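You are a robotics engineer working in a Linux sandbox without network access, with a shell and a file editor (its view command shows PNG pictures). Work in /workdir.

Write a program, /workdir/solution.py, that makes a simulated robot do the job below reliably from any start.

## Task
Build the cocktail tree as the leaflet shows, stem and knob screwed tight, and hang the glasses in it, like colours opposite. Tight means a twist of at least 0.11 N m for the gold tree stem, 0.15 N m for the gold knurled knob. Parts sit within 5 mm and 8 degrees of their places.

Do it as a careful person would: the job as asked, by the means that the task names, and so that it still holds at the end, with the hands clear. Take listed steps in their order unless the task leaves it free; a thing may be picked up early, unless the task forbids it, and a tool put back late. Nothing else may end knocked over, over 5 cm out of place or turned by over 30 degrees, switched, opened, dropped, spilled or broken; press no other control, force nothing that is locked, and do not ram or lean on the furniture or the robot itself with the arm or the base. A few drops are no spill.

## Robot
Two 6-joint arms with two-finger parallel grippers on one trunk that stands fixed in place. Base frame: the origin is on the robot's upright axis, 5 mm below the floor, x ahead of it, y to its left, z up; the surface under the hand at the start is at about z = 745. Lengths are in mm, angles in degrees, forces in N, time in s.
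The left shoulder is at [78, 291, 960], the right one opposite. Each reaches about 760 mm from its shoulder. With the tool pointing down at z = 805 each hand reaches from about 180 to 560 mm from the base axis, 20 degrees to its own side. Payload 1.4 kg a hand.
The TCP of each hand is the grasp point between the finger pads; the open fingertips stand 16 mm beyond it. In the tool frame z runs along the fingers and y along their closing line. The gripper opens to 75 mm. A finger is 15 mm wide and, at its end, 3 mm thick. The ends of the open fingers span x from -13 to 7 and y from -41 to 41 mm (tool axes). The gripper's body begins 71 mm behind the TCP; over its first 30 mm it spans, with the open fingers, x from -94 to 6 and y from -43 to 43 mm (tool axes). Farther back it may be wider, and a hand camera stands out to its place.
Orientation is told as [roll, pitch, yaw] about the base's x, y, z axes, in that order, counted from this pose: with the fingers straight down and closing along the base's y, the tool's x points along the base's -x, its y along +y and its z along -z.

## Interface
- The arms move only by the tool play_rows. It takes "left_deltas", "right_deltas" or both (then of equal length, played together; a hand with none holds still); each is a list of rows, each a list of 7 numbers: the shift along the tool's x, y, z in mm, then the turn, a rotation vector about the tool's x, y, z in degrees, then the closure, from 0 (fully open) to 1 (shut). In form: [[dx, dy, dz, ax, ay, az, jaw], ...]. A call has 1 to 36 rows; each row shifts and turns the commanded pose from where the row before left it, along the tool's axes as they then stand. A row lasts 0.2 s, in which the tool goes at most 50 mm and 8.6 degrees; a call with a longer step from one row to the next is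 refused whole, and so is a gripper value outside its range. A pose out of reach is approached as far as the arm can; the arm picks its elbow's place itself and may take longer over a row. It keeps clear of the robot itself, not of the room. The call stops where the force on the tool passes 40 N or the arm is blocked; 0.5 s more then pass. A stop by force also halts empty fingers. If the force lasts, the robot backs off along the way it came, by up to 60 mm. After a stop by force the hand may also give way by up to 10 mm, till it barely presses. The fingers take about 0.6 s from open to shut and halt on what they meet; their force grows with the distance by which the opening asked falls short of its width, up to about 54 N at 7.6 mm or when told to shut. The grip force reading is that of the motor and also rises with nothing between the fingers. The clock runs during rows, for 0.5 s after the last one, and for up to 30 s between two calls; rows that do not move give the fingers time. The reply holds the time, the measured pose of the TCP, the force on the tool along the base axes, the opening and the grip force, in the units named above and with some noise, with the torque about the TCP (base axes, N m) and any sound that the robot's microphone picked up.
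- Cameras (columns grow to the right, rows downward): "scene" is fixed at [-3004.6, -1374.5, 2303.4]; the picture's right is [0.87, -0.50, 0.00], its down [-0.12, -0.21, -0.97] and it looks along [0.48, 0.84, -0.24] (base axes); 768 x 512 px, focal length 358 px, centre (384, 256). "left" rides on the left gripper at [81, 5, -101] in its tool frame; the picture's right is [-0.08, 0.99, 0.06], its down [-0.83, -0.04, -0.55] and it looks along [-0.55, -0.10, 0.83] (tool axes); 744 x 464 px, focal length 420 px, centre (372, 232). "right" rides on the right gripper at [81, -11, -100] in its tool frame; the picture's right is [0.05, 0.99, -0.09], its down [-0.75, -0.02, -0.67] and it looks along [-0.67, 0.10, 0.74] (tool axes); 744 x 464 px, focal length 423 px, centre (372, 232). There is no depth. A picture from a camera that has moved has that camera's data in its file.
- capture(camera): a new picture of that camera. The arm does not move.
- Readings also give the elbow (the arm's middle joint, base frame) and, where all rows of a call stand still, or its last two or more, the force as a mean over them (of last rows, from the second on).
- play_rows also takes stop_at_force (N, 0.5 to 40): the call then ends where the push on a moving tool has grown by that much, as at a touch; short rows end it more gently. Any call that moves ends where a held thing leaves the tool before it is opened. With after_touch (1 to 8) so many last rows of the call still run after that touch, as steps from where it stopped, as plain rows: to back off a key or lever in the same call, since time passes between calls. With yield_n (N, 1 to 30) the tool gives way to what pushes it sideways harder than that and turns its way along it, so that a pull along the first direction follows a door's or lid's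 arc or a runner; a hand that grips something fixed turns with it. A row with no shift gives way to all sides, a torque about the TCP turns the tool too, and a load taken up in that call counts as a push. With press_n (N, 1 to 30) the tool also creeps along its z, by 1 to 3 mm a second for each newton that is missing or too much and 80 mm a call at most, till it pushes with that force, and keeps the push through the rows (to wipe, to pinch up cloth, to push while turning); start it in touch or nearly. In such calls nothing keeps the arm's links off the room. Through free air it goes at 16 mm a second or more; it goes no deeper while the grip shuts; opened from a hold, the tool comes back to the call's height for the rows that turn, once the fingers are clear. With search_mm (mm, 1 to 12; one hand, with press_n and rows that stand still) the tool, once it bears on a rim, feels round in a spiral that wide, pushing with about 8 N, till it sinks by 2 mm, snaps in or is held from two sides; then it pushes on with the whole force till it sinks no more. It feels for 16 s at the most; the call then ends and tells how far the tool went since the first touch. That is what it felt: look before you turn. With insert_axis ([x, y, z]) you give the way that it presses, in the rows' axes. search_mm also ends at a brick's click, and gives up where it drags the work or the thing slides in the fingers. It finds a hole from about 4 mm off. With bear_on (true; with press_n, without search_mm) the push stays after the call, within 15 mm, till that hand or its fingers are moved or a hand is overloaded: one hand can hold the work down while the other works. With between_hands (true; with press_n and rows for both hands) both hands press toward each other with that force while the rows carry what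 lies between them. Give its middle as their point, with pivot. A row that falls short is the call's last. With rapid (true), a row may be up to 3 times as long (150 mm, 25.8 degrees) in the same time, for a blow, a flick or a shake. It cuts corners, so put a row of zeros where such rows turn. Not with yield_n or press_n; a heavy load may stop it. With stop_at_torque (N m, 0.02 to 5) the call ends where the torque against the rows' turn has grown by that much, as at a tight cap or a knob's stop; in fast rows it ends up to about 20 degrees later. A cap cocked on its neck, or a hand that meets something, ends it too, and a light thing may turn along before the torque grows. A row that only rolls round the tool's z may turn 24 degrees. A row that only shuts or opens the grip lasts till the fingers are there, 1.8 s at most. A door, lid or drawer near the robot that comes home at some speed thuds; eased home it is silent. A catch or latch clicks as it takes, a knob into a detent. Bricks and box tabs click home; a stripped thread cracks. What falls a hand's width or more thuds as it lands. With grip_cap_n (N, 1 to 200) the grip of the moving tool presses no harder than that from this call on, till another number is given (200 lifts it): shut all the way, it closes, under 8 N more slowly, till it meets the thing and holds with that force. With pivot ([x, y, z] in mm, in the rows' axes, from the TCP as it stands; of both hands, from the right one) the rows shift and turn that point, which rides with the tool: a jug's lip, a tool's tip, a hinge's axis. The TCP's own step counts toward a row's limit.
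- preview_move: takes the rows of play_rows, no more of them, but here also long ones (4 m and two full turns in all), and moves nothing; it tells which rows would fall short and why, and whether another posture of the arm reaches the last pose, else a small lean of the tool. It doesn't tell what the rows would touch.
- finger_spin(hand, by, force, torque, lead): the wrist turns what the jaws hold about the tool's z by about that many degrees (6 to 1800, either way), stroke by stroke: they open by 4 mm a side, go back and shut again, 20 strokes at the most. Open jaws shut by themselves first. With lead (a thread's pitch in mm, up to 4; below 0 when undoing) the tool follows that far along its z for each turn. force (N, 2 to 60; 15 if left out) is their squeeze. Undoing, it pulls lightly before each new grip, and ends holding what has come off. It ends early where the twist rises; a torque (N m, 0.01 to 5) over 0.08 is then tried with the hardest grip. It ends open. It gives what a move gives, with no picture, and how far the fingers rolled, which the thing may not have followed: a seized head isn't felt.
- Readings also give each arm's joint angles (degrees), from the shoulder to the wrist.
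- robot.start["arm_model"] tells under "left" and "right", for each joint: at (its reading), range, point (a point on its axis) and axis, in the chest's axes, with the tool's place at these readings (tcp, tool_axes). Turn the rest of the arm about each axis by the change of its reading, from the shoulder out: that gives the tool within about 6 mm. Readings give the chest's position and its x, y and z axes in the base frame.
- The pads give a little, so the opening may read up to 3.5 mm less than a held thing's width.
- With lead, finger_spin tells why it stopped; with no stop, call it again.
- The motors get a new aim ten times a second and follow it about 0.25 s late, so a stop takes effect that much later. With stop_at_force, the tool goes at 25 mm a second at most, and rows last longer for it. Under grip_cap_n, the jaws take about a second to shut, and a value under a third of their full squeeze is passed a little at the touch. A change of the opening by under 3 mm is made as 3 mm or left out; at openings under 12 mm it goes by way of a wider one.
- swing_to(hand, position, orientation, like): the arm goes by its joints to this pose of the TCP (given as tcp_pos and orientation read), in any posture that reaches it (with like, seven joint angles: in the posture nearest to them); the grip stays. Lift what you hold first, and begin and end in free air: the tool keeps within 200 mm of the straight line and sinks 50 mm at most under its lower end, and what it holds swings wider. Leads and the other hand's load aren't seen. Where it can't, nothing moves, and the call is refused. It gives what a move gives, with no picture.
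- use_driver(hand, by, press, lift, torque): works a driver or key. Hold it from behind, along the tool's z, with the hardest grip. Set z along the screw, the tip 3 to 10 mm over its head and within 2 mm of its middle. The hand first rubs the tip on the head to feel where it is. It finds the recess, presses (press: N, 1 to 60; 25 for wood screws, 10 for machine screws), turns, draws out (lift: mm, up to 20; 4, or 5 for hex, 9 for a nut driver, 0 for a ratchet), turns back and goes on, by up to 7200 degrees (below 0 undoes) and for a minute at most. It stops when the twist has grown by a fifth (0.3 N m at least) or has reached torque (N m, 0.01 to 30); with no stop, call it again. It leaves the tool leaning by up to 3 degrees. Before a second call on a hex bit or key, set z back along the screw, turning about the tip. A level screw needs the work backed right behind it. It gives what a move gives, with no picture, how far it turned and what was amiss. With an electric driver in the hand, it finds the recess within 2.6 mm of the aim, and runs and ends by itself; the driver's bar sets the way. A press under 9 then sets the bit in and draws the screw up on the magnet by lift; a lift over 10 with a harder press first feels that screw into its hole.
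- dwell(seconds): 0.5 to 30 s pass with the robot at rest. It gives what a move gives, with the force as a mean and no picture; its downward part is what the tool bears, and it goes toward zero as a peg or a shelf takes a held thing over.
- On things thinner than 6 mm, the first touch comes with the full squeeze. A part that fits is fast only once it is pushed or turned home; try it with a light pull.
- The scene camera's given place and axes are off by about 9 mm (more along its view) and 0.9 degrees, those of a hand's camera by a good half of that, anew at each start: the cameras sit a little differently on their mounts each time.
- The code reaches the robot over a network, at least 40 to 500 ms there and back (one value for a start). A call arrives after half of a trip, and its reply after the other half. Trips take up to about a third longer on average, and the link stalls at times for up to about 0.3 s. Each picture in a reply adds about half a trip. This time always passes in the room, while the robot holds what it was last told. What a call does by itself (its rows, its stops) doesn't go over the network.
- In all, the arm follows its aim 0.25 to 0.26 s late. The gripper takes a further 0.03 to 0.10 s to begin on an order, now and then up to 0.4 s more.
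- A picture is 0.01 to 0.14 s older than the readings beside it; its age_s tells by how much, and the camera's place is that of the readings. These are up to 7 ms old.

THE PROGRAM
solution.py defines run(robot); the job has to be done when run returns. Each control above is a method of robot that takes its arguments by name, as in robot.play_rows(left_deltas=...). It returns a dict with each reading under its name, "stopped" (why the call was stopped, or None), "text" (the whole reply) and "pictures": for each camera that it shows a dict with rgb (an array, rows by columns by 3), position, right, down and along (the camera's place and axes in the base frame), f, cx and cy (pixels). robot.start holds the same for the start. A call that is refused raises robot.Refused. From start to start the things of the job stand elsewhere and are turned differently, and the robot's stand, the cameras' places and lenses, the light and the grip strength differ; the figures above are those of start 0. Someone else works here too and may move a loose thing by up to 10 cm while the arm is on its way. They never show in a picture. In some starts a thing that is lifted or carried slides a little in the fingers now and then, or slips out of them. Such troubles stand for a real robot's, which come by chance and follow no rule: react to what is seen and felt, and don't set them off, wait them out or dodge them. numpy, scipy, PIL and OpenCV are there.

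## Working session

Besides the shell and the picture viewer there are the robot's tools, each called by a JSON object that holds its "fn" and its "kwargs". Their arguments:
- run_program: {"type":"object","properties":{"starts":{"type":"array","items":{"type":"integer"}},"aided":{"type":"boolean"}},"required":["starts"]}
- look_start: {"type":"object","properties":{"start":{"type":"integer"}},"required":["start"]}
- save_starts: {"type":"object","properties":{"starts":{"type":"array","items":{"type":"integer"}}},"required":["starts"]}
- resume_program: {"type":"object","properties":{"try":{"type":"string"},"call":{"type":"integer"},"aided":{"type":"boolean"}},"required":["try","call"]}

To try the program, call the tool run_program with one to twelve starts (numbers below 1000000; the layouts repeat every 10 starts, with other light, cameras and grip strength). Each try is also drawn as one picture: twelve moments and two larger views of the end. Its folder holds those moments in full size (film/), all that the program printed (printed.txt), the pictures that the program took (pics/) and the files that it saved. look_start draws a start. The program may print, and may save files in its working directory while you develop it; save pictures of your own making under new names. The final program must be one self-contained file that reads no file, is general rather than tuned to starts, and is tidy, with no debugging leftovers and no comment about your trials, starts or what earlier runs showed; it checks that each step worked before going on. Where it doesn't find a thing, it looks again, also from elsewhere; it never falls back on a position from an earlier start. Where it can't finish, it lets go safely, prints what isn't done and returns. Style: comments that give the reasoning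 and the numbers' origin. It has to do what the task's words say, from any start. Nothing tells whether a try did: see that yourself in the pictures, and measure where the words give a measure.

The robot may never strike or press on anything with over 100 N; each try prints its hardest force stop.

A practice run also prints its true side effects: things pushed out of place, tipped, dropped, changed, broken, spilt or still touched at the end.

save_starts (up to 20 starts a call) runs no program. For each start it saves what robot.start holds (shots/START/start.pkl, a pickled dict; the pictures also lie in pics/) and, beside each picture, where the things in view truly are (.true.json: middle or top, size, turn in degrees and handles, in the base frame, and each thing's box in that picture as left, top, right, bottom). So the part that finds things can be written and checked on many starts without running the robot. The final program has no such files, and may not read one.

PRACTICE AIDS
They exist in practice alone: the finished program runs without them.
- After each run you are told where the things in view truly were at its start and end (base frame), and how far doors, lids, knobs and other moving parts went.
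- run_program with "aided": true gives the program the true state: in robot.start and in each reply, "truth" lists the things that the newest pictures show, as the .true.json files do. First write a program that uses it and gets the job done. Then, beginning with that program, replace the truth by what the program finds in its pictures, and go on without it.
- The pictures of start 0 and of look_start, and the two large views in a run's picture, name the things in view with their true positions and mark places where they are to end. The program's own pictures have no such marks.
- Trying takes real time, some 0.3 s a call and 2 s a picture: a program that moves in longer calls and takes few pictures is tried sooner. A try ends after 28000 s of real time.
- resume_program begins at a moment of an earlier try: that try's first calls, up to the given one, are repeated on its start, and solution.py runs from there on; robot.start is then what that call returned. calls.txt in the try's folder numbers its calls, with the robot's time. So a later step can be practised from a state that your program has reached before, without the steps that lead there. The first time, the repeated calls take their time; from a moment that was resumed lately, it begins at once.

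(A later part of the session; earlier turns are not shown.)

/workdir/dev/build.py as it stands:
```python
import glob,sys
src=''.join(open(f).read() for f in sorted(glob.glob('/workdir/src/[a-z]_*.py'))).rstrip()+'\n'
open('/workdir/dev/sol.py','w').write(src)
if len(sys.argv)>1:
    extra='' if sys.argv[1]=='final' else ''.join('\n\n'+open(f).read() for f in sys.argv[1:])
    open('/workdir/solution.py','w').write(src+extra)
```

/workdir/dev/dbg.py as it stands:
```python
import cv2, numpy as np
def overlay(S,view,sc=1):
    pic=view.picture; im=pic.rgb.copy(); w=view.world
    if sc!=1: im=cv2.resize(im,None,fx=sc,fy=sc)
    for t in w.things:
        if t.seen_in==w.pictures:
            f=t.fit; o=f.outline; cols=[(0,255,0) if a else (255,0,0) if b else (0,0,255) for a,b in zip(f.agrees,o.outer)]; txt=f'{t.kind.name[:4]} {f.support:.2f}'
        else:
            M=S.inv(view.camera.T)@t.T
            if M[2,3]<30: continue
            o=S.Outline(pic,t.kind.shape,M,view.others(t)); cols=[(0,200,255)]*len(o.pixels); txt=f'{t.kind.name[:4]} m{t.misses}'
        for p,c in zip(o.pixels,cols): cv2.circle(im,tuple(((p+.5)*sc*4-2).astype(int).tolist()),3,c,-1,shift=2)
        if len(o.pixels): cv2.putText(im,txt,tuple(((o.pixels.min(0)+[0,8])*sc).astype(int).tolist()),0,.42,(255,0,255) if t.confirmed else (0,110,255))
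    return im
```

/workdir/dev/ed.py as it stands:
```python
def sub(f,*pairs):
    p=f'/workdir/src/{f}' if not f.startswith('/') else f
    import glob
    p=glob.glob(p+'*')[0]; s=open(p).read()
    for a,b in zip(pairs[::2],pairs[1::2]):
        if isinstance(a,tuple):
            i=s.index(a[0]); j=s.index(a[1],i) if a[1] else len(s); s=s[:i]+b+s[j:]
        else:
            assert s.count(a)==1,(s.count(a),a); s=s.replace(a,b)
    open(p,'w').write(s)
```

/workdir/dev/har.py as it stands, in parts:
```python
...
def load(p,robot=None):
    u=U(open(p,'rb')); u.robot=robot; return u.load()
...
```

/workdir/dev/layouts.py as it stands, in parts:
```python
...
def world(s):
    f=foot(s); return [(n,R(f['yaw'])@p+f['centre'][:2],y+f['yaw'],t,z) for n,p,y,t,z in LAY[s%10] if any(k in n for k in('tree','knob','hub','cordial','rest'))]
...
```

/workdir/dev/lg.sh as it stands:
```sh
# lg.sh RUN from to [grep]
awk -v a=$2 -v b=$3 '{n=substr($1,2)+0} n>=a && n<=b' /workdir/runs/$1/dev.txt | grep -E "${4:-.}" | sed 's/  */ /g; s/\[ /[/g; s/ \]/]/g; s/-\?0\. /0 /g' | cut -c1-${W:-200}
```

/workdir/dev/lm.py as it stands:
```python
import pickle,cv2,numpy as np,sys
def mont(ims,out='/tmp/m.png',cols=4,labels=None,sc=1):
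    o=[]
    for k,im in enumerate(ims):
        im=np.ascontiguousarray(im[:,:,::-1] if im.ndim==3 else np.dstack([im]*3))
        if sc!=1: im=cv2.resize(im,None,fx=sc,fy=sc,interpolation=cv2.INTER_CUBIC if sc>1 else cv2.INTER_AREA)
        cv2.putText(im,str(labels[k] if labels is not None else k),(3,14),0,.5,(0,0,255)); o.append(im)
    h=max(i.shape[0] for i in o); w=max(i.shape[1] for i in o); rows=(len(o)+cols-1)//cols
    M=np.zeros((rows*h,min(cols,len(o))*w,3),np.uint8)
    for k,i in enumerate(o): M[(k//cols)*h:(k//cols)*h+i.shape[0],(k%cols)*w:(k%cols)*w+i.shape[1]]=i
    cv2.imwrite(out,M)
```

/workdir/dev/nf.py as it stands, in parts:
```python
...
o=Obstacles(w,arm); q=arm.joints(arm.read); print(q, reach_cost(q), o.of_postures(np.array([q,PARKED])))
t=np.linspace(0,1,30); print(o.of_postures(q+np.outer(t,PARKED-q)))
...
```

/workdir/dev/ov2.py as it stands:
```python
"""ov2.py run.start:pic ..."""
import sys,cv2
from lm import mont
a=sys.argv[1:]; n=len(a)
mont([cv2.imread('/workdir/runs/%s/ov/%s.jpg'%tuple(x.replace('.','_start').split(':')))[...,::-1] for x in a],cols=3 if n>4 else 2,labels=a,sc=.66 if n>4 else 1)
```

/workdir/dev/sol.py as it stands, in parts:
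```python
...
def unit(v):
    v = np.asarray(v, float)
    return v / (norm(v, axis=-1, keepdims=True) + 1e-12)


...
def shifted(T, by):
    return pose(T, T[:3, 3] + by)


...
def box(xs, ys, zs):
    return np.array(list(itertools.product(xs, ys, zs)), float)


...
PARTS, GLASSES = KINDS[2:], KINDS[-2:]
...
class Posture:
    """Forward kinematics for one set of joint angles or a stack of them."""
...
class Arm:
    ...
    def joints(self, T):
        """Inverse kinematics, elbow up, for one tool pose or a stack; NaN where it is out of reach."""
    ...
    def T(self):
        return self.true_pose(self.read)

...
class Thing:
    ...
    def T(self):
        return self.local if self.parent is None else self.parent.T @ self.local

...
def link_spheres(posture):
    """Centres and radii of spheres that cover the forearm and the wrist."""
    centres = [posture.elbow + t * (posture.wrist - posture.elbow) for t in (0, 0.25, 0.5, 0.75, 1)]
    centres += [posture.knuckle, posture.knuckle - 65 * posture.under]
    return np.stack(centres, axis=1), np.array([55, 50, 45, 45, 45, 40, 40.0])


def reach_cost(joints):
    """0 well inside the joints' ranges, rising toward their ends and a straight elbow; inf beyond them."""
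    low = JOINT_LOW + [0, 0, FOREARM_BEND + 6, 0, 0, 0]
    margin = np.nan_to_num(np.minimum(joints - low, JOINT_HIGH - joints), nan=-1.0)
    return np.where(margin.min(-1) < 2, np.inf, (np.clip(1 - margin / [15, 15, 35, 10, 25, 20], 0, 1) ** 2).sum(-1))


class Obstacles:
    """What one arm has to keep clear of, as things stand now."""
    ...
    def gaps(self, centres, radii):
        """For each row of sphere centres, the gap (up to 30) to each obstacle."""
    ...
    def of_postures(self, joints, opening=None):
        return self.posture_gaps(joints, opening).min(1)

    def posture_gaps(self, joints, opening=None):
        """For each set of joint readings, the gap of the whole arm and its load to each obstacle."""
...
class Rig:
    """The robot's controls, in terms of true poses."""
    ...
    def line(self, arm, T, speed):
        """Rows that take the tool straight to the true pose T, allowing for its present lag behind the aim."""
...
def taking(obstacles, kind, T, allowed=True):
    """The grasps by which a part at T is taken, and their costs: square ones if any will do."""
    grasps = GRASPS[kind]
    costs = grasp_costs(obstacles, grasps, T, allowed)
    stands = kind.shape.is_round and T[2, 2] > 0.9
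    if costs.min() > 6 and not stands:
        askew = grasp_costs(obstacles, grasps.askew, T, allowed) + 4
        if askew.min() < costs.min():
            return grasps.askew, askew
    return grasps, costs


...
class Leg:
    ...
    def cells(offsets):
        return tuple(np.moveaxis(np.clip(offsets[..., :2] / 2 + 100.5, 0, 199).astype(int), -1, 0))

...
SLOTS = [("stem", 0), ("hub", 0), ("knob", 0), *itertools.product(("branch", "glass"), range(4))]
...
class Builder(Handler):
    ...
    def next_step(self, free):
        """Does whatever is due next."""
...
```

```bash
cd /workdir/dev; cat > e1.py <<'EOF'
from ed import sub
sub('h_','''        rests = (top[cells(lines[..., None, :] + offsets)] - offsets[:, 2]).max(-1)
''','''        rests = np.array([(top[cells(line[..., None, :] + offsets)] - offsets[:, 2]).max(-1) for line in lines])
''')
EOF
python3 e1.py; grep -n 'TROUBLE' ../runs/036_start105/dev.txt | cut -c1-250; n=$(grep 'TROUBLE' ../runs/036_start105/dev.txt | head -1 | sed 's/^\[\([0-9]*\).*/\1/'); W=190 bash lg.sh 036_start105 $((n-3)) $((n+130)) | head -150
```

```text
975:[849 1704] ## TROUBLE the left arm was stopped on its way: stopped in row 7 (left hand): the held thing left the tool; the commanded pose is now the measured one ['fit:2382', 'insert:2290', 'go:1793', 'travel:1349', 'freely:1341']
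1007:[874 1751] ## TROUBLE the left arm finds no free way ['fit:2381', 'fetch:1987', 'pick:1898', 'approach:1880', 'go:1793', 'travel:1346', 'route:1256']
1012:[875 1756] ## TROUBLE the left arm finds no free way ['fit:2381', 'fetch:1987', 'pick:1898', 'approach:1880', 'go:1793', 'travel:1346', 'route:1256']
1027:[886 1781] ## TROUBLE the fingers did not close properly on the purple glass ['fit:2381', 'fetch:1987', 'pick:1903']
1041:[896 1796] ## TROUBLE the fingers did not close properly on the purple glass ['fit:2381', 'fetch:1987', 'pick:1903']
1054:[905 1812] ## TROUBLE the fingers did not close properly on the purple glass ['fit:2381', 'fetch:1987', 'pick:1903']
[846 1699] l 2 [0 0 0 0 0 0.] 1.0 {'grip_cap_n': 12} -> [520.1 -37.5 799.2] [-2. -26.8 -16.4] F [1.2 -0.5 1.] t 0.01 w 54.8 14.0 
[847 1700] l 4 [-13.6 -0.7 -26.6 0 0 0.] 1.0 -> [517.9 -35.1 819.3] [-1.8 -26.1 -16.5] F [4.4 -3. -1.8] t 0.0 w 54.8 14.4 
[848 1700] PIC 159 l 0.1s 2 HELD purp[-1.5 -0.4 -1.1 0.3 -0.2 -0.2] s0.68/0.60
[849 1704] l 33 [-140.3 268.7 -218.8 -56.2 -20.9 -72.3] 1.0 -> [525.5 -41.1 941.3] [-6.8 -37. -13.9] F [-7.9 6.5 -3.2] t -0.06 w 35.3 0.0 STOP stopped in row 7 (left hand): the held thing le
[849 1704] ## TROUBLE the left arm was stopped on its way: stopped in row 7 (left hand): the held thing left the tool; the commanded pose is now the measured one ['fit:2382', 'insert:2290', 
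[850 1707] r {'seconds': 2} -> [304.2 -365.1 1109.2] [-0.4 -40.3 -14.5] F [-0.6 0.3 -0.4] t 0.01 w 69.5 0.0 
[850 1707] CHECKPOINT 
[851 1710] l 10 [92.7 -3.1 -74.8 -2.9 23.4 1.5] 0.0 -> [407.9 -1.7 957.5] [-2.1 -14.5 -18.] F [-2. 1.6 -1.4] t 0.05 w 74.8 0.0 
[852 1710] PIC 160 l 0.2s 3 NEW purp[586.6 -98.1 775.2]
[852 1710] >> look_anew purple glass[586.6 -98.1 775.2]
[853 1714] l 16 [49.9 361.9 -238.5 -18.6 -28.2 -26.6] 0.0 -> [301.9 365.9 1108.] [-0.1 -40.2 15.4] F [-1. -1.1 -3.9] t 0.07 w 74.8 0.1 
[854 1716] l {'position': [301.9, 365.9, 1108.0], 'orientation': [-0.10000000000000014, -40.199999999999996, 15.399999999999999], 'like': [-15.297292573272724, -25.154096891303723, 0.0, 100.
[855 1719] r 11 [-133.7 220.9 293.8 -22.6 20.9 -41.1] 0.0 -> [521.9 -135. 920.8] [-0.8 -18.3 32.1] F [-8. -3.2 -1.9] t 0.02 w 74.5 0.1 
[856 1719] PIC 161 r 0.1s 3 
[856 1719] >> fetch purple glass[586.6 -97.8 775.2] 
[856 1719] >> pick right purple glass[586.6 -97.8 775.2] 
[857 1723] r 12 [1.9 60.2 103.9 31.3 -15. 67.2] 0.07 -> [566.4 -85.7 818.4] [-1.7 -39.9 -39.9] F [-9.7 -7.8 0.2] t 0.08 w 71.6 0.1 
[858 1723] PIC 162 r 0.1s 2 
[859 1725] r 2 [2.7 -0.1 29.7 0.2 -0.2 -0.2] 0.07 -> [578. -95.7 794.5] [-1.9 -40.3 -39.7] F [-9. -6.7 0.9] t 0.0 w 71.6 0.0 
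[860 1726] r 3 [-1.4 -0.5 23.3 0.1 0.2 0.] 0.07 -> [588.6 -109.1 777.8] [-2.5 -40.4 -39.5] F [-3.4 -1.9 0.] t -0.02 w 71.6 0.0 
[861 1727] r 1 [0.6 2.2 -0.4 -0.4 0.3 0.2] 0.07 -> [590.6 -107.3 777.8] [-1.9 -40.2 -39.9] F [-1.9 -1.4 -0.6] t -0.01 w 71.6 0.0 
[862 1730] r 2 [0 0 0 0 0 0.] 1.0 {'grip_cap_n': 12} -> [590.4 -106.1 776.5] [-1.8 -39.8 -39.7] F [-1.4 0.5 0.] t 0.04 w 54.8 15.1 
[863 1731] r 4 [-19.2 -0.8 -22.8 0 0 -0.] 1.0 -> [586.6 -108.3 792.8] [-3.3 -39.2 -38.7] F [-1.2 0.8 -1.2] t -0.02 w 54.8 15.6 
[864 1731] PIC 163 r 0.1s 1 HELD purp[-2.4 -0.2 -0.2 -0.1 0.9 -0.2] s0.86/0.86
[864 1731] >> put_down right stop[391.8 -96.1 775.1][0.2 1. 0.] 
[865 1738] r 23 [104.7 62.7 -58.4 -59. -2.2 -105.6] 1.0 -> [398. -51.5 799.7] [-0.9 -40.5 78.8] F [2. 0.9 -0.9] t -0.03 w 54.8 15.6 
[866 1738] PIC 164 r 0.2s 4 HELD purp[-0.2 0 0.5 0 -0.4 0.] s0.83/0.83
[867 1740] r 2 [7.6 -0.4 14.9 0 -0.7 -0.8] 1.0 -> [401.1 -47. 789.9] [-2.1 -41.5 80.3] F [-2.3 -1.1 2.3] t -0.04 w 54.8 15.5 
[868 1740] r 1 [5.2 1.4 4.4 -0.1 0.5 0.2] 1.0 -> [399.5 -46.9 782.9] [-1.8 -41.3 80.2] F [0.7 0.3 -0.4] t 0.0 w 54.8 15.6 
[869 1742] r 4 [7. -0.1 6.9 0.1 0.3 0.1] 1.0 -> [400 -46.5 775.7] [-2. -41.1 80.4] F [-1.9 -0.4 0.9] t -0.01 w 54.8 15.1 
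[870 1743] r 1 [0 0 0 0 0 0.] 0.08 -> [400.8 -46.1 776.] [-2.4 -41.4 80.6] F [1. -0.1 -0.2] t 0.02 w 68.9 0.1 
[871 1745] r 4 [0.3 -0.1 -37.8 0 0.1 -0.] 0.08 -> [395.9 -68.7 800.3] [-2.5 -41.3 80.5] F [1.7 2. -0.9] t -0.04 w 68.9 0.0 
[872 1745] PIC 165 r 0.3s 6 
[872 1745] >> pick left purple glass[401.7 -60.3 774.2] 
[873 1750] r 15 [37. -227.6 -415.2 57.2 2.8 74.8] 0.08 -> [301.9 -365.6 1109.1] [-0.1 -39.8 -14.4] F [-0.8 0.5 -3.2] t 0.08 w 68.9 0.1 
[874 1751] r {'position': [301.9, -365.6, 1109.1], 'orientation': [-0.09999999999999934, -39.8, -14.4], 'like': [-15.364770078706183, -24.69073055887976, 0.0, 99.48617525437977, 65.407256286
[874 1751] ## TROUBLE the left arm finds no free way ['fit:2381', 'fetch:1987', 'pick:1898', 'approach:1880', 'go:1793', 'travel:1346', 'route:1256']
[875 1756] r {'seconds': 2} -> [302. -365.7 1109.] [0 -39.8 -14.5] F [-0.1 -0.3 -0.4] t 0.01 w 68.9 0.1 
[875 1756] CHECKPOINT 
[875 1756] >> fetch purple glass[401.7 -60.3 774.2] 
[875 1756] >> pick left purple glass[401.7 -60.3 774.2] 
[875 1756] ## TROUBLE the left arm finds no free way ['fit:2381', 'fetch:1987', 'pick:1898', 'approach:1880', 'go:1793', 'travel:1346', 'route:1256']
[876 1761] r {'seconds': 2} -> [302. -365.7 1109.] [0 -39.8 -14.5] F [-0.5 0.5 -0.1] t 0.0 w 68.9 0.1 
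[876 1761] CHECKPOINT 
[876 1761] >> fetch purple glass[401.7 -60.3 774.2] 
[876 1761] >> pick left purple glass[401.7 -60.3 774.2] 
[877 1770] l 26 [-94.7 -364.9 402.3 56.1 10.8 71.9] 0.0 -> [394.4 -25.7 823.8] [0.8 -21.9 -75.2] F [4.2 -4.2 -0.7] t 0.08 w 74.8 0.1 
[878 1770] PIC 166 l 0.1s 2 
[879 1772] l 3 [3.2 2.3 30.1 0 1. -0.7] 0.0 -> [397.1 -30.7 792.6] [-0.1 -20.5 -74.5] F [1.9 -1.5 0.2] t 0.05 w 74.8 0.1 
[880 1773] l 1 [-2.8 1. -0.7 -0.7 -0.4 0.] 0.0 -> [398.9 -32.2 792.9] [0.4 -20.7 -74.3] F [-4.3 3.3 0.7] t 0.02 w 74.8 0.0 
[881 1774] l 3 [-1.3 0.7 20.8 -0.1 -0.1 0.2] 0.0 -> [401.2 -39.2 774.7] [0.8 -20.7 -74.6] F [-3.8 2.4 -0.1] t -0.01 w 74.8 0.1 
[882 1775] l 1 [-0.9 0.7 1.2 0.1 -0.1 -0.1] 0.0 -> [404.1 -41.1 774.8] [0.9 -21.1 -74.6] F [-3.1 2.3 -0.7] t 0.03 w 74.8 0.1 
[883 1776] l 1 [1.5 -1.5 0.3 0.2 0.3 -0.1] 0.0 -> [402.1 -40.9 773.3] [0.8 -20.9 -74.6] F [-1.7 2.3 -0.3] t 0.0 w 74.8 0.0 
[884 1778] l 2 [0 0 0 0 0 0.] 1.0 {'grip_cap_n': 12} -> [402.2 -41.7 773.7] [0.9 -20.9 -74.7] F [0.1 0.5 0.4] t -0.01 w 68.5 13.2 
[885 1779] l 1 [0 0 0 0 0 0.] 0.0 -> [402.2 -41.7 773.7] [0.8 -20.9 -74.6] F [-0.2 -0.4 -0.1] t -0.01 w 75.0 0.0 
[886 1781] l 4 [0.8 -2.1 -37.8 0 0 -0.] 0.0 -> [396.1 -30.4 803.9] [0.8 -20.8 -74.4] F [1.7 -1.3 -0.7] t 0.02 w 75.0 0.1 
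[886 1781] ## TROUBLE the fingers did not close properly on the purple glass ['fit:2381', 'fetch:1987', 'pick:1903']
[887 1783] r {'seconds': 2} -> [302. -365.7 1109.] [0 -39.8 -14.5] F [-0.5 -0.2 -0.1] t -0.01 w 68.9 0.1 
[887 1783] CHECKPOINT 
[887 1783] >> fetch purple glass[402.4 -59. 774.1] 
[887 1783] >> pick left purple glass[402.4 -59. 774.1] 
[888 1786] l 8 [12. -0.2 14. -2.6 -21.3 4.1] 0.0 -> [393.6 -23.4 789.7] [6.6 -41.5 -80.6] F [2.9 -3.9 -1.9] t 0.02 w 75.0 0.1 
[889 1786] PIC 167 l 0.1s 2 
[890 1788] l 1 [-2.1 1.9 5.2 -0.2 -0.5 0.] 0.0 -> [397.1 -27.6 791.4] [7. -42.3 -81.2] F [-3.4 1.8 1.1] t 0.03 w 75.0 0.0 
[891 1789] l 1 [2.9 -0.8 3.5 -0.2 0.4 -0.3] 0.0 -> [396.7 -28.3 787.7] [6.9 -42.1 -80.8] F [-3.3 1.7 0.9] t -0.05 w 75.0 0.0 
[892 1790] l 3 [0.6 1.2 22.2 0 0.2 0.] 0.0 -> [402.1 -39.7 769.2] [6.4 -41.8 -80.4] F [-2.9 2.4 1.8] t 0.01 w 75.0 0.1 
[893 1791] l 1 [-2.7 0.4 0.1 -0.3 -0.1 0.3] 0.0 -> [402.7 -42.7 770.6] [7.1 -41.9 -80.6] F [-0.7 0.6 0.8] t 0.0 w 75.0 0.0 
[894 1793] l 2 [0 0 0 0 0 0.] 1.0 {'grip_cap_n': 12} -> [404.1 -43.3 770.9] [7.2 -42. -80.6] F [-1.1 0.2 0.1] t -0.02 w 68.7 12.5 
[895 1794] l 1 [0 0 0 0 0 0.] 0.0 -> [403.9 -43.4 770.9] [7.2 -42. -80.6] F [0.5 -0.5 1.] t 0.03 w 74.8 0.0 
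[896 1796] l 4 [0.6 -1.9 -37.7 0 0 -0.] 0.0 -> [393.7 -21.5 795.4] [7.2 -42. -80.5] F [1.5 -1.2 -0.7] t 0.04 w 74.8 0.0 
[896 1796] ## TROUBLE the fingers did not close properly on the purple glass ['fit:2381', 'fetch:1987', 'pick:1903']
[897 1799] r {'seconds': 2} -> [302. -365.7 1109.] [0 -39.8 -14.5] F [0.3 0.5 -0.1] t -0.02 w 68.9 0.1 
[897 1799] CHECKPOINT 
[897 1799] >> fetch purple glass[402.8 -58.7 774.2] 
[897 1799] >> pick left purple glass[402.8 -58.7 774.2] 
[898 1803] l 12 [-12.1 8.9 -1.6 19.9 10.4 47.5] 0.0 -> [406.7 -26.3 811.8] [13.4 -21.3 -132.] F [2.6 -1.8 -1.1] t 0.01 w 74.8 0.1 
[899 1803] PIC 168 l 0.1s 1 
[900 1804] l 2 [1.4 -1.2 17.6 5.8 0.8 -2.2] 0.0 -> [408.2 -29.4 796.] [6.9 -20.7 -129.7] F [-6.7 5.1 0.4] t 0.03 w 74.8 0.1 
[901 1806] l 1 [-2.4 -0.8 2.3 0 0 -0.2] 0.0 -> [405.7 -32.1 795.2] [6.8 -20.7 -129.8] F [0.2 -0.3 0.7] t 0.02 w 74.8 0.0 
[902 1807] l 3 [1.5 0.6 22.1 -0.1 0.1 -0.3] 0.0 -> [403.8 -38.3 773.8] [6.4 -20.9 -129.2] F [-2.3 1.6 0.6] t -0.02 w 74.8 0.1 
[903 1809] l 2 [0 0 0 0 0 0.] 1.0 {'grip_cap_n': 12} -> [403.7 -38.6 773.9] [6.4 -20.6 -128.9] F [-1.6 1.3 0.8] t 0.03 w 68.9 13.0 
[904 1810] l 1 [0 0 0 0 0 0.] 0.0 -> [403.6 -38.7 773.9] [6.4 -20.6 -128.9] F [-1.5 1.1 0.5] t -0.05 w 74.8 0.1 
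[905 1812] l 4 [-1.4 -1.5 -37.8 0 0 -0.] 0.0 -> [405.8 -28.2 804.4] [6.7 -20.5 -129.] F [1.8 -1.4 -0.1] t 0.04 w 74.8 0.1 
[905 1812] ## TROUBLE the fingers did not close properly on the purple glass ['fit:2381', 'fetch:1987', 'pick:1903']
[906 1814] r {'seconds': 2} -> [302. -365.7 1109.] [0 -39.8 -14.5] F [-0.2 -0.1 -0.5] t 0.0 w 68.9 0.1 
[906 1814] CHECKPOINT 
[906 1814] >> fetch purple glass[402.8 -58.7 774.] 
[906 1814] >> pick left purple glass[402.8 -58.7 774.] 
[907 1817] l 6 [-0.6 -0.1 -15.9 -0.1 -0.2 -27.7] 0.07 -> [408.4 -22.6 823.5] [-3.7 -21.8 -100.] F [0.3 0.1 0.2] t -0.01 w 68.9 0.2 
[908 1817] PIC 169 l 0.1s 1 
[909 1819] l 2 [1.1 0.7 28.9 0.3 0.3 -0.9] 0.07 -> [405.6 -29.4 797.1] [-4.9 -21.3 -98.7] F [-2.1 2.4 1.7] t -0.04 w 68.9 0.0 
[910 1820] l 1 [-1.6 0.4 1.8 -0.6 0 0.4] 0.07 -> [405.1 -32.7 795.3] [-4.2 -21.3 -99.] F [0 0.7 0.1] t 0.02 w 68.9 0.0 
[911 1822] l 3 [1. 1.3 20.8 0 0 0.2] 0.07 -> [403.8 -40 777.8] [-3.9 -21.6 -99.2] F [-0.7 1.7 0.] t -0.02 w 68.9 0.2 
[912 1822] l 1 [1.7 0.1 1.9 0.2 0.3 -0.] 0.07 -> [403.1 -38.8 774.6] [-4.1 -21.2 -99.1] F [4. -1.8 0.] t -0.06 w 68.9 0.0 
[913 1825] l 2 [0 0 0 0 0 0.] 1.0 {'grip_cap_n': 12} -> [404.3 -38.6 773.] [-4.1 -21. -99.3] F [2. -1.5 1.7] t 0.01 w 54.8 15.7 
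[914 1826] l 4 [-10.2 -1.9 -28.1 0 0 -0.] 1.0 -> [401.3 -36.2 794.5] [-5. -20.4 -99.] F [5.2 -4.5 -2.9] t -0.03 w 54.8 15.5 
[915 1826] PIC 170 l 0.1s 1 HELD purp[-1.5 -0.2 -2.3 0.1 -0.1 0.2] s0.92/0.92
[916 1839] l 36 [-291.3 49.3 -363.3 -0.4 7.9 -198.4] 1.0 -> [463.2 214.4 1071.8] [-20.7 60.1 88.6] F [-0.1 -0.7 -1.6] t -0.01 w 54.8 15.3 
[917 1842] l 9 [-100.2 32.3 -56.7 4.3 9.8 -17.3] 1.0 -> [397.9 269.6 1003.8] [14.2 71.5 131.] F [1.4 1.6 -1.1] t 0.03 w 54.8 15.7 
[918 1846] r 16 [-177.3 500.1 293.8 -59. -9.3 -62.1] 0.0 -> [343.6 166.5 1019.5] [-1.5 -48.6 71.8] F [-0.9 -1.6 -0.7] t -0.01 w 74.8 0.1 
[919 1846] PIC 171 r 0.3s 6 
[920 1846] PIC 172 l 0.5s 11 HELD purp[-0.3 -0.1 0.1 0 0.2 0.] s0.60/0.60
[921 1846] PIC 173 r 0.3s 6 
[922 1849] l 1 [-4.2 -0.2 1.6 0 0 -0.] 1.0 -> [397.2 269.2 1002.] [12.4 71.6 129.1] F [0.3 1.8 -1.] t -0.02 w 54.8 15.9 
[923 1850] l 1 [-1.5 -0.2 -0.3 -0.1 1.3 -0.2] 1.0 -> [397.2 270.7 1000.3] [14.2 72.7 130.9] F [-0.1 0.5 -1.1] t 0.0 w 54.8 15.2 
[924 1852] l 6 [-15. -1.1 4.2 0 0 0.] 1.0 -> [396.6 270.5 985.4] [14. 72.7 130.7] F [-0.2 0.4 0.4] t -0.02 w 54.8 15.5 
[925 1855] l 8 [-20.8 -1.5 5.8 0 0 0.] 1.0 -> [397.2 271.5 967.8] [13.6 73.4 130.4] F [-0.2 -2.2 0.9] t -0.01 w 54.8 15.7 
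[925 1855] ## press ('glass', 1) [0.2 -0.7 30.6 -0.1 -0.1] -> [0.5 -1.1 -2. 0.6 0.2] True
[926 1855] PIC 174 l 0.4s 8 HELD purp[-0.3 0.1 0.1 0 0.1 -0.1] s0.60/0.60
[927 1855] PIC 175 r 0.3s 6 
[928 1858] l 1 [1.6 0.1 -0.7 -0.3 -0.3 0.1] 1.0 -> [397.4 270.7 967.6] [13.8 73.5 130.6] F [-0.2 0.7 -0.2] t -0.03 w 54.8 15.3 
[929 1859] l 1 [0 0 0 0 0 0.] 0.08 -> [397.4 270.7 967.5] [13.8 73.5 130.5] F [0.3 0.3 0.1] t -0.01 w 68.9 0.1 
[930 1860] l 4 [3.4 -2. -38.2 0.9 0.1 -0.1] 0.08 -> [383.8 303.7 983.1] [14.3 74.1 131.5] F [-0.3 -2.6 -0.2] t 0.02 w 68.9 0.1 
[931 1860] PIC 176 l 0.5s 8 purp m1
[932 1860] PIC 177 r 0.3s 6 
[932 1860] >> verify 
[932 1860] >> look_anew purple glass[386.9 273.8 945.]
[933 1866] r 16 [206.7 -464.9 -327. 59.4 9. 62.5] 0.0 -> [304.4 -365.5 1108.3] [0.2 -40.3 -14.9] F [2.1 0.3 3.7] t -0.01 w 74.8 0.0 
[934 1867] r {'position': [304.4, -365.5, 1108.3], 'orientation': [0.1999999999999971, -40.29999999999999, -14.899999999999999], 'like': [-15.200984208264975, -24.783892986991553, 0.0, 100.0
[935 1875] l 31 [0.6 -20.2 -94.7 -37.2 -25.9 155.6] 0.0 -> [295.8 310.8 1042.7] [-5.5 -37.8 -26.5] F [1. 1. 1.] t -0.06 w 74.8 0.1 
[936 1875] PIC 178 l 0.4s 9 
[936 1875] CHECKPOINT 
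[936 1875] >> fetch pink glass[744.6 -329.6 784.2] 
[936 1875] >> pick right pink glass[744.6 -329.6 784.2] 
[937 1878] l 8 [-36.7 50.8 -56.9 -30 -3.2 -33.3] 0.0 -> [302. 363.5 1106.4] [-0.2 -39.6 15.1] F [0.5 1.6 -1.9] t -0.04 w 74.8 0.0 
[938 1879] l {'position': [302.0, 363.5, 1106.4], 'orientation': [-0.2000000000000003, -39.6, 15.100000000000001], 'like': [-14.75978320667939, -24.86414952962235, 0.0, 100.16462682561213, 6
[939 1883] r 14 [-47.1 43.7 463.3 -22.2 -19.9 -22.] 0.07 -> [697.5 -343.4 833.1] [-5. -60.1 19.8] F [-0.7 0.4 0.9] t 0.0 w 68.9 0.0 
[940 1883] PIC 179 r 0.1s 1 
[941 1885] r 3 [2.6 2.3 30.8 -0.6 -0.1 -0.1] 0.07 -> [724.1 -333.6 816.6] [-5. -60.7 21.1] F [7.7 -1.5 -0.8] t 0.11 w 68.9 0.1 
[942 1886] r 1 [2. -1. -1.9 0.6 0.5 0.4] 0.07 -> [722.6 -335.9 814.3] [-5. -60.3 20.8] F [4.3 -0.6 -1.4] t -0.01 w 68.9 0.0 
[943 1888] r 3 [-1.2 0.7 20.8 0.3 0.1 0.3] 0.07 -> [737.6 -330.7 806.] [-4.6 -60.2 19.8] F [-7.7 0.4 1.2] t 0.01 w 68.9 0.1 
[944 1888] r 1 [-0.4 -0.4 2.9 -0.2 0 -0.2] 0.07 -> [740.8 -330.7 804.6] [-4.6 -60.2 19.9] F [-10.9 1.5 1.8] t 0.05 w 68.9 0.1 
[945 1891] r 2 [0 0 0 0 0 0.] 1.0 {'grip_cap_n': 12} -> [740.1 -330.7 802.7] [-4.3 -59.9 19.7] F [0.8 0.6 0.1] t 0.01 w 55.6 9.8 
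[946 1892] r 4 [-25.9 -1. -15. 0 0 -0.] 1.0 -> [734.4 -329.6 812.8] [-2.5 -58.1 18.3] F [-0.5 0 -1.8] t 0.02 w 55.6 9.7 
[947 1892] PIC 180 r 0.1s 1 HELD pink[-2.2 -0.1 -0.8 0 0 -0.] s0.77/0.77
[948 1901] r 36 [-368. 546.2 87.7 -88.9 -23.3 -45.5] 1.0 -> [340 134.4 1002.5] [-6.4 -60.3 123.9] F [0.6 1.4 1.5] t -0.01 w 55.6 9.7 
[949 1904] l 12 [34.3 -142.2 106.6 51.3 -4. 55.] 0.0 -> [290 212.1 1011.2] [-6.4 -46.8 -55.3] F [-0.6 -1.1 -0.3] t 0.07 w 74.8 0.1 
[950 1904] PIC 181 l 0.5s 4 bran m1; bran m1
[951 1904] PIC 182 r 0.2s 4 bran m1; HELD pink[-0.1 0.1 -0.3 -0.1 -0.1 0.1] s0.82/0.82
[952 1904] PIC 183 l 0.5s 4 bran m2; bran m1
[953 1908] r 2 [5.6 -3.3 3. 0 0 0.] 1.0 -> [341.6 135.5 995.1] [-5.6 -60.3 123.2] F [-0.8 -0.6 -0.7] t -0.02 w 55.6 9.6 
[954 1909] r 1 [-0.6 -1.2 -0.2 0 0 0.] 1.0 -> [343.1 137.3 995.] [-5.8 -60.3 123.4] F [-5.7 -3.2 -2.9] t 0.0 w 55.6 10.1 
[955 1911] r 5 [12.7 0.8 7.1 0 0 0.] 1.0 -> [343.3 137.2 980.4] [-5.3 -60.2 122.9] F [0.4 0.5 -0.5] t -0.03 w 55.6 9.6 
[956 1913] r 7 [18.2 1.2 10.1 0 0 0.] 1.0 -> [343. 137.5 964.6] [-5.9 -60.9 123.8] F [2.9 1.7 2.3] t -0.06 w 55.6 9.6 
[956 1913] ## press ('glass', 2) [-1.3 -0.8 29.6 -0.6 -0.5] -> [-0.8 -1.1 -1.1 -0.6 0.1] True
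[957 1913] PIC 184 r 0.2s 3 bran m2; HELD pink[0 0 0 0 -0.2 0.] s0.81/0.74
[958 1913] PIC 185 l 0.5s 4 bran m3; bran m1
[959 1916] r 1 [-1.2 2.8 -0.6 -0.2 0.1 0.1] 1.0 -> [342.4 136.3 964.6] [-6.6 -60.9 124.5] F [-3.5 -2.4 -0.6] t -0.01 w 55.6 9.9 
[960 1917] r 1 [0 0 0 0 0 0.] 0.07 -> [342.1 136.5 964.7] [-6.8 -60.9 124.7] F [-0.8 -0.8 -1.] t -0.01 w 69.7 0.0 
[961 1919] r 4 [0.8 -0.1 -37.7 0 0.1 0.] 0.07 -> [356. 107.9 976.3] [-5.1 -60.3 123.1] F [-1.1 -1.3 -1.8] t 0.0 w 69.7 0.0 
```

```bash
cd /workdir/dev; python3 ov2.py 036.105:166 036.105:167 036.105:168 036.105:169; cat ../src/c_parts.py
```

```text
# ======================================================================================================
# The parts. Their measures come from outlines fitted to close pictures taken from several sides.
# Each part's origin is the middle of the face that it sits on in the finished tree, with z up.
# ======================================================================================================

BOSS_TOP, FOOT_STUD_TOP = 28.0, 41.0
COLLAR_TOP, STEM_LENGTH = 121.0, 156.0
HUB_HEIGHT, SOCKET_RADIUS = 26.0, 17.5
PEG_LENGTH, RING_MIDDLE = 20.0, np.array([82.5, 0.0, 14.0])
BOSS = [(21.8, 24), (21.8, BOSS_TOP)]  # (radius, z) of the gold disc on the foot
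GLASS_SINKS = 27.0  # the glass's shoulder meets the ring this far above its base


class Kind:
    """A sort of thing: its shape, how many there are, and the (rotation, height) in which it rests on a plane."""

    def __init__(self, name, shape, count, rests, period=360):
        self.name, self.shape, self.count, self.rests, self.period = name, shape, count, rests, period
        self.colour = shape.colours[0]
        self.cell = 2.0 if shape.radius < 35 else 2.5 if shape.radius < 85 else 6.0
        low, high = shape.points.min(0), shape.points.max(0)
        grid = box(*[np.arange(a + self.cell / 2, b, self.cell) for a, b in zip(low, high)])
        depth = -shape.distance(grid)
        self.bulk = grid[(depth > 0) & (depth < 1.6 * self.cell)]  # enough points to draw its silhouette
        both = np.vstack([shape.points, self.bulk[:0 if self.cell > 3 else None]])
        self.skin = both[np.unique(both // 11, axis=0, return_index=True)[1]]  # and to keep it clear of others


def make_kinds():
    upright, lying = (np.eye(3), 0.0), rot(90 * Y)
    foot = Shape(2.5, True).add_turned([(90, 0), (90, 22.5), (88.6, 24)], MARBLE)
    foot.add_turned(BOSS, GOLD)
    foot.add_piece(np.vstack([circle(8) * 4 + Z * z for z in (BOSS_TOP, FOOT_STUD_TOP)]), GOLD)
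    stem = Shape(2.0, True).add_turned([(20, 0), (20, 3.6), (11.1, 15.8), (11.1, 109), (18, 117), (18, COLLAR_TOP),
                                        (5, COLLAR_TOP), (5, 144.2), (2.8, 144.2), (2.8, STEM_LENGTH)], GOLD)
    knob = Shape(1.2, True).add_turned([(10.7, 0), (10.7, 3.7), (7.8, 8.1), (7.8, 14), (11.1, 18.1), (11.1, 36.1),
                                        (6.5, 43), (1.7, 45)], GOLD)
    hub = Shape(2.0).add_solid(box((-28, 28), (-28, 28), (0, HUB_HEIGHT)), WALNUT)
    for z, up in ((HUB_HEIGHT, 1), (0, -1)):
        hub.add_hole(circle(16)[::up] * 5.7 + Z * z, Z * up, WALNUT)
        for out in circle(4):
            hub.add_hole(circle(4, 0.5)[::up] * 5.4 * 2 ** 0.5 + out * SOCKET_RADIUS + Z * z, Z * up, WALNUT)
    branch = Shape(2.0).add_turned([(26.6, 6), (26.6, 14)], GOLD, bore=21.4, at=RING_MIDDLE * X)
    branch.add_solid(box((-5, 58), (-5.5, 5.5), (0, 14)), GOLD)
    branch.add_solid(box((-5, 5), (-4.7, 4.7), (0.5 - PEG_LENGTH, 1)), GOLD)
    rest = Shape(5.0).add_solid(box((-125, 125), (-37, 37), (0, 24)), BEECH)
    # A branch rests on peg and ring (tilted by 14), level in the rest, on either side, on its back, or leaning.
    branch_rests = [(rot(14 * Y), 20.6), (np.eye(3), 23.0), (rot(180 * X), 14.0)]
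    for side in (-1, 1):
        branch_rests += [(rot(-14.5 * Y) @ rot(90 * side * X), 6.6), (rot(-10 * Y) @ rot(40 * side * X), 17.0)]
    kinds = [Kind("foot", foot, 1, [upright]), Kind("branch rest", rest, 1, [upright], 180),
             Kind("hub", hub, 1, [upright, (lying, 28.0)], 90),
             Kind("stem", stem, 1, [upright, (rot(91 * Y), 20.0)]), Kind("branch", branch, 4, branch_rests),
             Kind("knob", knob, 1, [upright, (lying, 11.1)])]
    for name, colour in (("pink glass", PINK), ("purple glass", PURPLE)):
        glass = Shape(2.5, True).add_turned([(16.3, 0), (20.3, 25.5), (28, 30), (28, 74)], colour)
        glass.add_hole(circle(48) * 25.8 + Z * 74, Z, colour)
        kinds.append(Kind(name, glass, 2, [upright, (lying, 28.0)]))
    return kinds


KINDS = FOOT, REST, HUB, STEM, BRANCH, KNOB, PINK_GLASS, PURPLE_GLASS = make_kinds()
PARTS, GLASSES = KINDS[2:], KINDS[-2:]

# A finger is a blade: (z, x of its back edge, thickness of its front edge) in the tool frame, from pictures.
FINGER = [(16, -6, 2.2), (0, -19.9, 5.1), (-12.3, -28.5, 7.2), (-28, -43, 13.7), (-40, -61, 18.7), (-56, -100, 24)]
FINGER_FRONT = 6.2


@functools.lru_cache(maxsize=64)
def hand_shape(opening):
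    hand = Shape(1.5)
    for side in (-1, 1):
        cuts = [np.array([[FINGER_FRONT, 0, z], [FINGER_FRONT, thick, z], [back, min(thick, 3), z], [back, 0, z]])
                for z, back, thick in FINGER]
        cuts = [(cut + Y * (opening / 2 + 0.4)) * [1, side, 1] for cut in cuts]
        for a, b in zip(cuts, cuts[1:]):
            hand.add_piece(np.vstack([a, b]), BLACK)
            if b[0, 2] >= -40:
                hand.add_line(a[1], b[1], X, side * unit(np.cross(b[1] - a[1], a[2] - a[1])), BLACK)
            if b[0, 2] >= -28:
                hand.add_line(a[3], b[3], -side * Y, unit(np.cross(Y, b[3] - a[3])), BLACK)
        hand.add_line(cuts[0][0], cuts[0][3], -side * Y, Z, BLACK)
    half = max(43.0, opening / 2 + 24)
    return hand.add_piece(box((-100, 7), (-half, half), (-88, -55)), BLACK)
```

View /tmp/m.png

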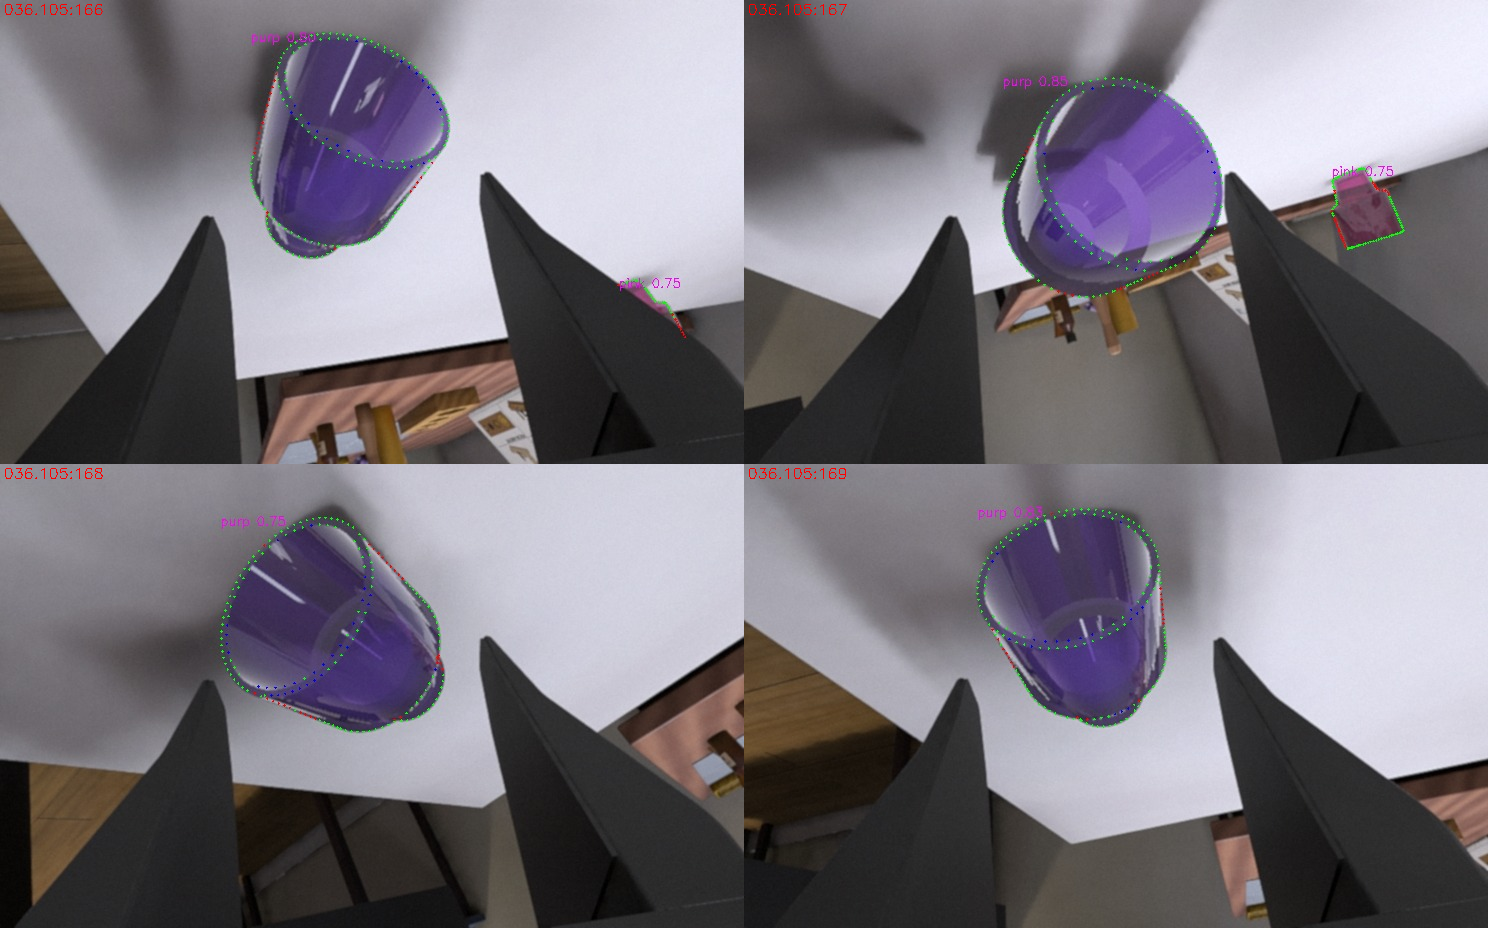

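```bash
cd /workdir/dev; cat > e1.py <<'EOF'
from ed import sub
sub('h_','''    stands = kind.shape.is_round and T[2, 2] > 0.9
    if costs.min() > 6 and not stands:
''','''    stands = kind.shape.is_round and T[2, 2] > 0.9
    if costs.min() > 6 and not stands and kind not in GLASSES:  # a glass's light grip does not turn it square
''')
EOF
python3 e1.py; python3 build.py; cat nf.py; cat > t1.py <<'EOF'
from har import *
from top import why
H=load(sys.argv[1]); H.brought=set()
def play(*a,**k): raise SystemExit('moves')
Rig.play=play
rt=Obstacles.route
def route(o,a,b):
    g=o.posture_gaps(np.array([a,b]))
    names=[t.kind.name for t in H.world.things if t is not o.arm.held]
    print(a,b); print([(names[i] if i<len(names) else i-g.shape[1],g[:,i]) for i in range(g.shape[1]) if g[:,i].min()<25])
    p=Posture(o.arm,b[None]); print('links',o.gaps(*link_spheres(p)).min(), link_spheres(p)[0][0], H.site)
    return rt(o,a,b)
Obstacles.route=route
try: H.next_step([s for s in SLOTS if s not in H.tree])
except Trouble as t: print(t)
EOF
python3 t1.py ../runs/036_start105/ck/875.pkl;  python3 t1.py ../runs/036_start105/ck/876.pkl
```

```text
from har import *
H=load(sys.argv[1]); arm=H.arms[int(sys.argv[2])]; w=H.world
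o=Obstacles(w,arm); q=arm.joints(arm.read); print(q, reach_cost(q), o.of_postures(np.array([q,PARKED])))
t=np.linspace(0,1,30); print(o.of_postures(q+np.outer(t,PARKED-q)))
for b in o.bodies:
    a=Obstacles(w,arm); a.bodies=[b]; a.height=0; g=a.of_postures(np.array([q,PARKED]))
    if g.min()<29: print(b[1][:3,3],b[2],g)
for lift,bend in ((8, 0), (18, 0), (30, 10), (45, 15), (15, 15), (35, 35)):
    e=q+[0,-lift,bend,0,0,0]; print(lift,bend,reach_cost(e),o.of_postures(q+np.outer(np.linspace(0,1,10),e-q)))
print(JOINT_LOW,JOINT_HIGH)
v=o.route(q,PARKED); print(v); print([o.of_postures(np.linspace(a,b,12)) for a,b in zip(v,v[1:])])
[-15.2 -25.2 100.2  64.7  90.2   0.2] [ 40.   46.3  75.4  47.9  68.6 -60. ]
[('purple glass', array([30. ,  1.9])), ('branch', array([30. ,  7.3])), ('hub', array([30. , 24.9])), ('purple glass', array([30. , 19.2])), (-1, array([  8.7, 325.9]))]
links 30.0 [[ 221.4  164.4 1142.6]
 [ 267.4  125.9 1123.2]
 [ 313.3   87.3 1103.8]
 [ 359.3   48.7 1084.4]
 [ 405.3   10.2 1065. ]
 [ 415.6    1.5  992.3]
 [ 464.5  -39.6 1004. ]] [433.5 184.4 748.2]
the left arm finds no free way
[-15.2 -25.2 100.2  64.7  90.2   0.2] [ 40.   46.3  75.4  47.9  68.6 -60. ]
[('purple glass', array([30. ,  1.9])), ('branch', array([30. ,  7.3])), ('hub', array([30. , 24.9])), ('purple glass', array([30. , 19.2])), (-1, array([  8.7, 325.9]))]
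links 30.0 [[ 221.4  164.4 1142.6]
 [ 267.4  125.9 1123.2]
 [ 313.3   87.3 1103.8]
 [ 359.3   48.7 1084.4]
 [ 405.3   10.2 1065. ]
 [ 415.6    1.5  992.3]
 [ 464.5  -39.6 1004. ]] [433.5 184.4 748.2]
the left arm finds no free way
```

```bash
cd /workdir/dev; cat > t1.py <<'EOF'
from har import *
from top import why
H=load(sys.argv[1]); H.brought=set()
def play(*a,**k): raise SystemExit('moves')
Rig.play=play
rt=Obstacles.route
def route(o,a,b):
    print(a,b,Posture(o.arm,b).tool)
    shifts = np.vstack([unit(box((-1, 0, 1), (-1, 0, 1), (0.1, 1.3))) * far for far in (35, 100)])
    for s in shifts:
        q=o.arm.joints(shifted(Posture(o.arm,b).tool,s))
        if np.isfinite(reach_cost(q)): print(s,o.of_postures(np.linspace(b,q,6)), o.of_postures(np.linspace(q,a,30)).min().round())
    print([(t.kind.name,t.middle) for t in H.world.things if t.kind in GLASSES])
    return rt(o,a,b)
Obstacles.route=route
try: H.next_step([s for s in SLOTS if s not in H.tree])
except Trouble as t: print(t)
EOF
python3 t1.py ../runs/036_start105/ck/875.pkl
```

```text
[-15.2 -25.2 100.2  64.7  90.2   0.2] [ 40.   46.3  75.4  47.9  68.6 -60. ] [[  0.2   1.   -0.1 406.2]
 [  0.9  -0.2  -0.4 -23.7]
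 [ -0.4  -0.   -0.9 822.1]
 [  0.    0.    0.    1. ]]
[-24.7 -24.7   2.5] [ 1.9  7.  10.1  8.1  4.7  4.5] -28.0
[-18.2 -18.2  23.7] [1.9 4.9 8.8 5.7 2.5 6. ] -25.0
[-34.8   0.    3.5] [ 1.9  8.5 14.2 11.   8.6  7.8] -21.0
[-21.3   0.   27.7] [1.9 5.3 8.5 3.  0.5 4.5] -24.0
[-24.7  24.7   2.5] [ 1.9  6.9 12.1  5.4  4.1  1.8] -25.0
[-18.2  18.2  23.7] [1.9 5.1 8.4 5.2 0.7 2.6] -25.0
[  0.  -34.8   3.5] [1.9 2.5 4.2 7.  4.5 5.2] -20.0
[  0.  -21.3  27.7] [ 1.9  1.3  1.6  2.1 -2.4 -6.1] -23.0
[ 0.  0. 35.] [  1.9   0.8  -0.1  -1.2  -8.3 -11.5] -27.0
[ 0.  0. 35.] [  1.9   0.8  -0.1  -1.2  -8.3 -11.5] -27.0
[ 0.  34.8  3.5] [  1.9   2.2   3.6   4.9 -15.4 -14.8] -28.0
[ 0.  21.3 27.7] [ 1.9  1.5  1.2 -0.  -2.6 -7.8] -31.0
[ 24.7 -24.7   2.5] [ 1.9 -0.7 -1.5 -2.1 -2.7 -3.1] -22.0
[ 18.2 -18.2  23.7] [  1.9  -2.4  -5.7  -8.8 -10.  -11. ] -21.0
[34.8  0.   3.5] [ 1.9 -0.8 -1.8 -2.7 -3.6 -4.3] -25.0
[21.3  0.  27.7] [  1.9  -3.4  -8.5 -13.4 -18.2 -22.7] -23.0
[24.7 24.7  2.5] [  1.9  -0.4  -1.1 -13.3 -15.7 -15.2] -33.0
[18.2 18.2 23.7] [  1.9  -2.1  -6.   -8.9 -10.8 -11.6] -25.0
[-70.5 -70.5   7.1] [ 1.9  8.5  4.6  9.5 18.6 24.5] -17.0
[-52.1 -52.1  67.7] [ 1.9  6.4  6.1 12.4  8.9 30. ] -2.0
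[-99.5   0.   10. ] [ 1.9 12.7  9.2  7.9  9.2  9.4] -14.0
[-61.    0.   79.3] [ 1.9  2.9  5.1  4.4 -1.7 11.4] 9.0
[-70.5  70.5   7.1] [  1.9   8.    0.2  -0.1  -2.1 -12.6] -13.0
[-52.1  52.1  67.7] [ 1.9  4.2  3.8 -3.8 -7.7 -9.2] -9.0
[  0.  -99.5  10. ] [ 1.9  4.5  4.4 13.  22.2 25.6] -21.0
[  0.  -61.   79.3] [ 1.9 -0.8 -8.1 -5.9 -7.3  8.2] -5.0
[  0.   0. 100.] [  1.9  -2.6 -13.6 -13.8 -12.1  -9.3] -9.0
[  0.   0. 100.] [  1.9  -2.6 -13.6 -13.8 -12.1  -9.3] -9.0
[ 0.  99.5 10. ] [  1.9   4.4 -13.5 -18.7 -21.3 -22.9] -28.0
[ 0.  61.  79.3] [  1.9  -0.8  -7.1 -12.7  -7.2 -11.2] -21.0
[70.5 70.5  7.1] [  1.9  -1.8 -14.7 -17.4 -25.4 -32.6] -38.0
[52.1 52.1 67.7] [  1.9 -10.8 -15.5 -25.3 -22.9 -10.3] -18.0
[('purple glass', array([480.4,  95.3, 945. ])), ('pink glass', array([525.3, 230.8, 945. ])), ('pink glass', array([ 744.7, -329.5,  784.3])), ('purple glass', array([401.7, -60.3, 774.2]))]
the left arm finds no free way
```

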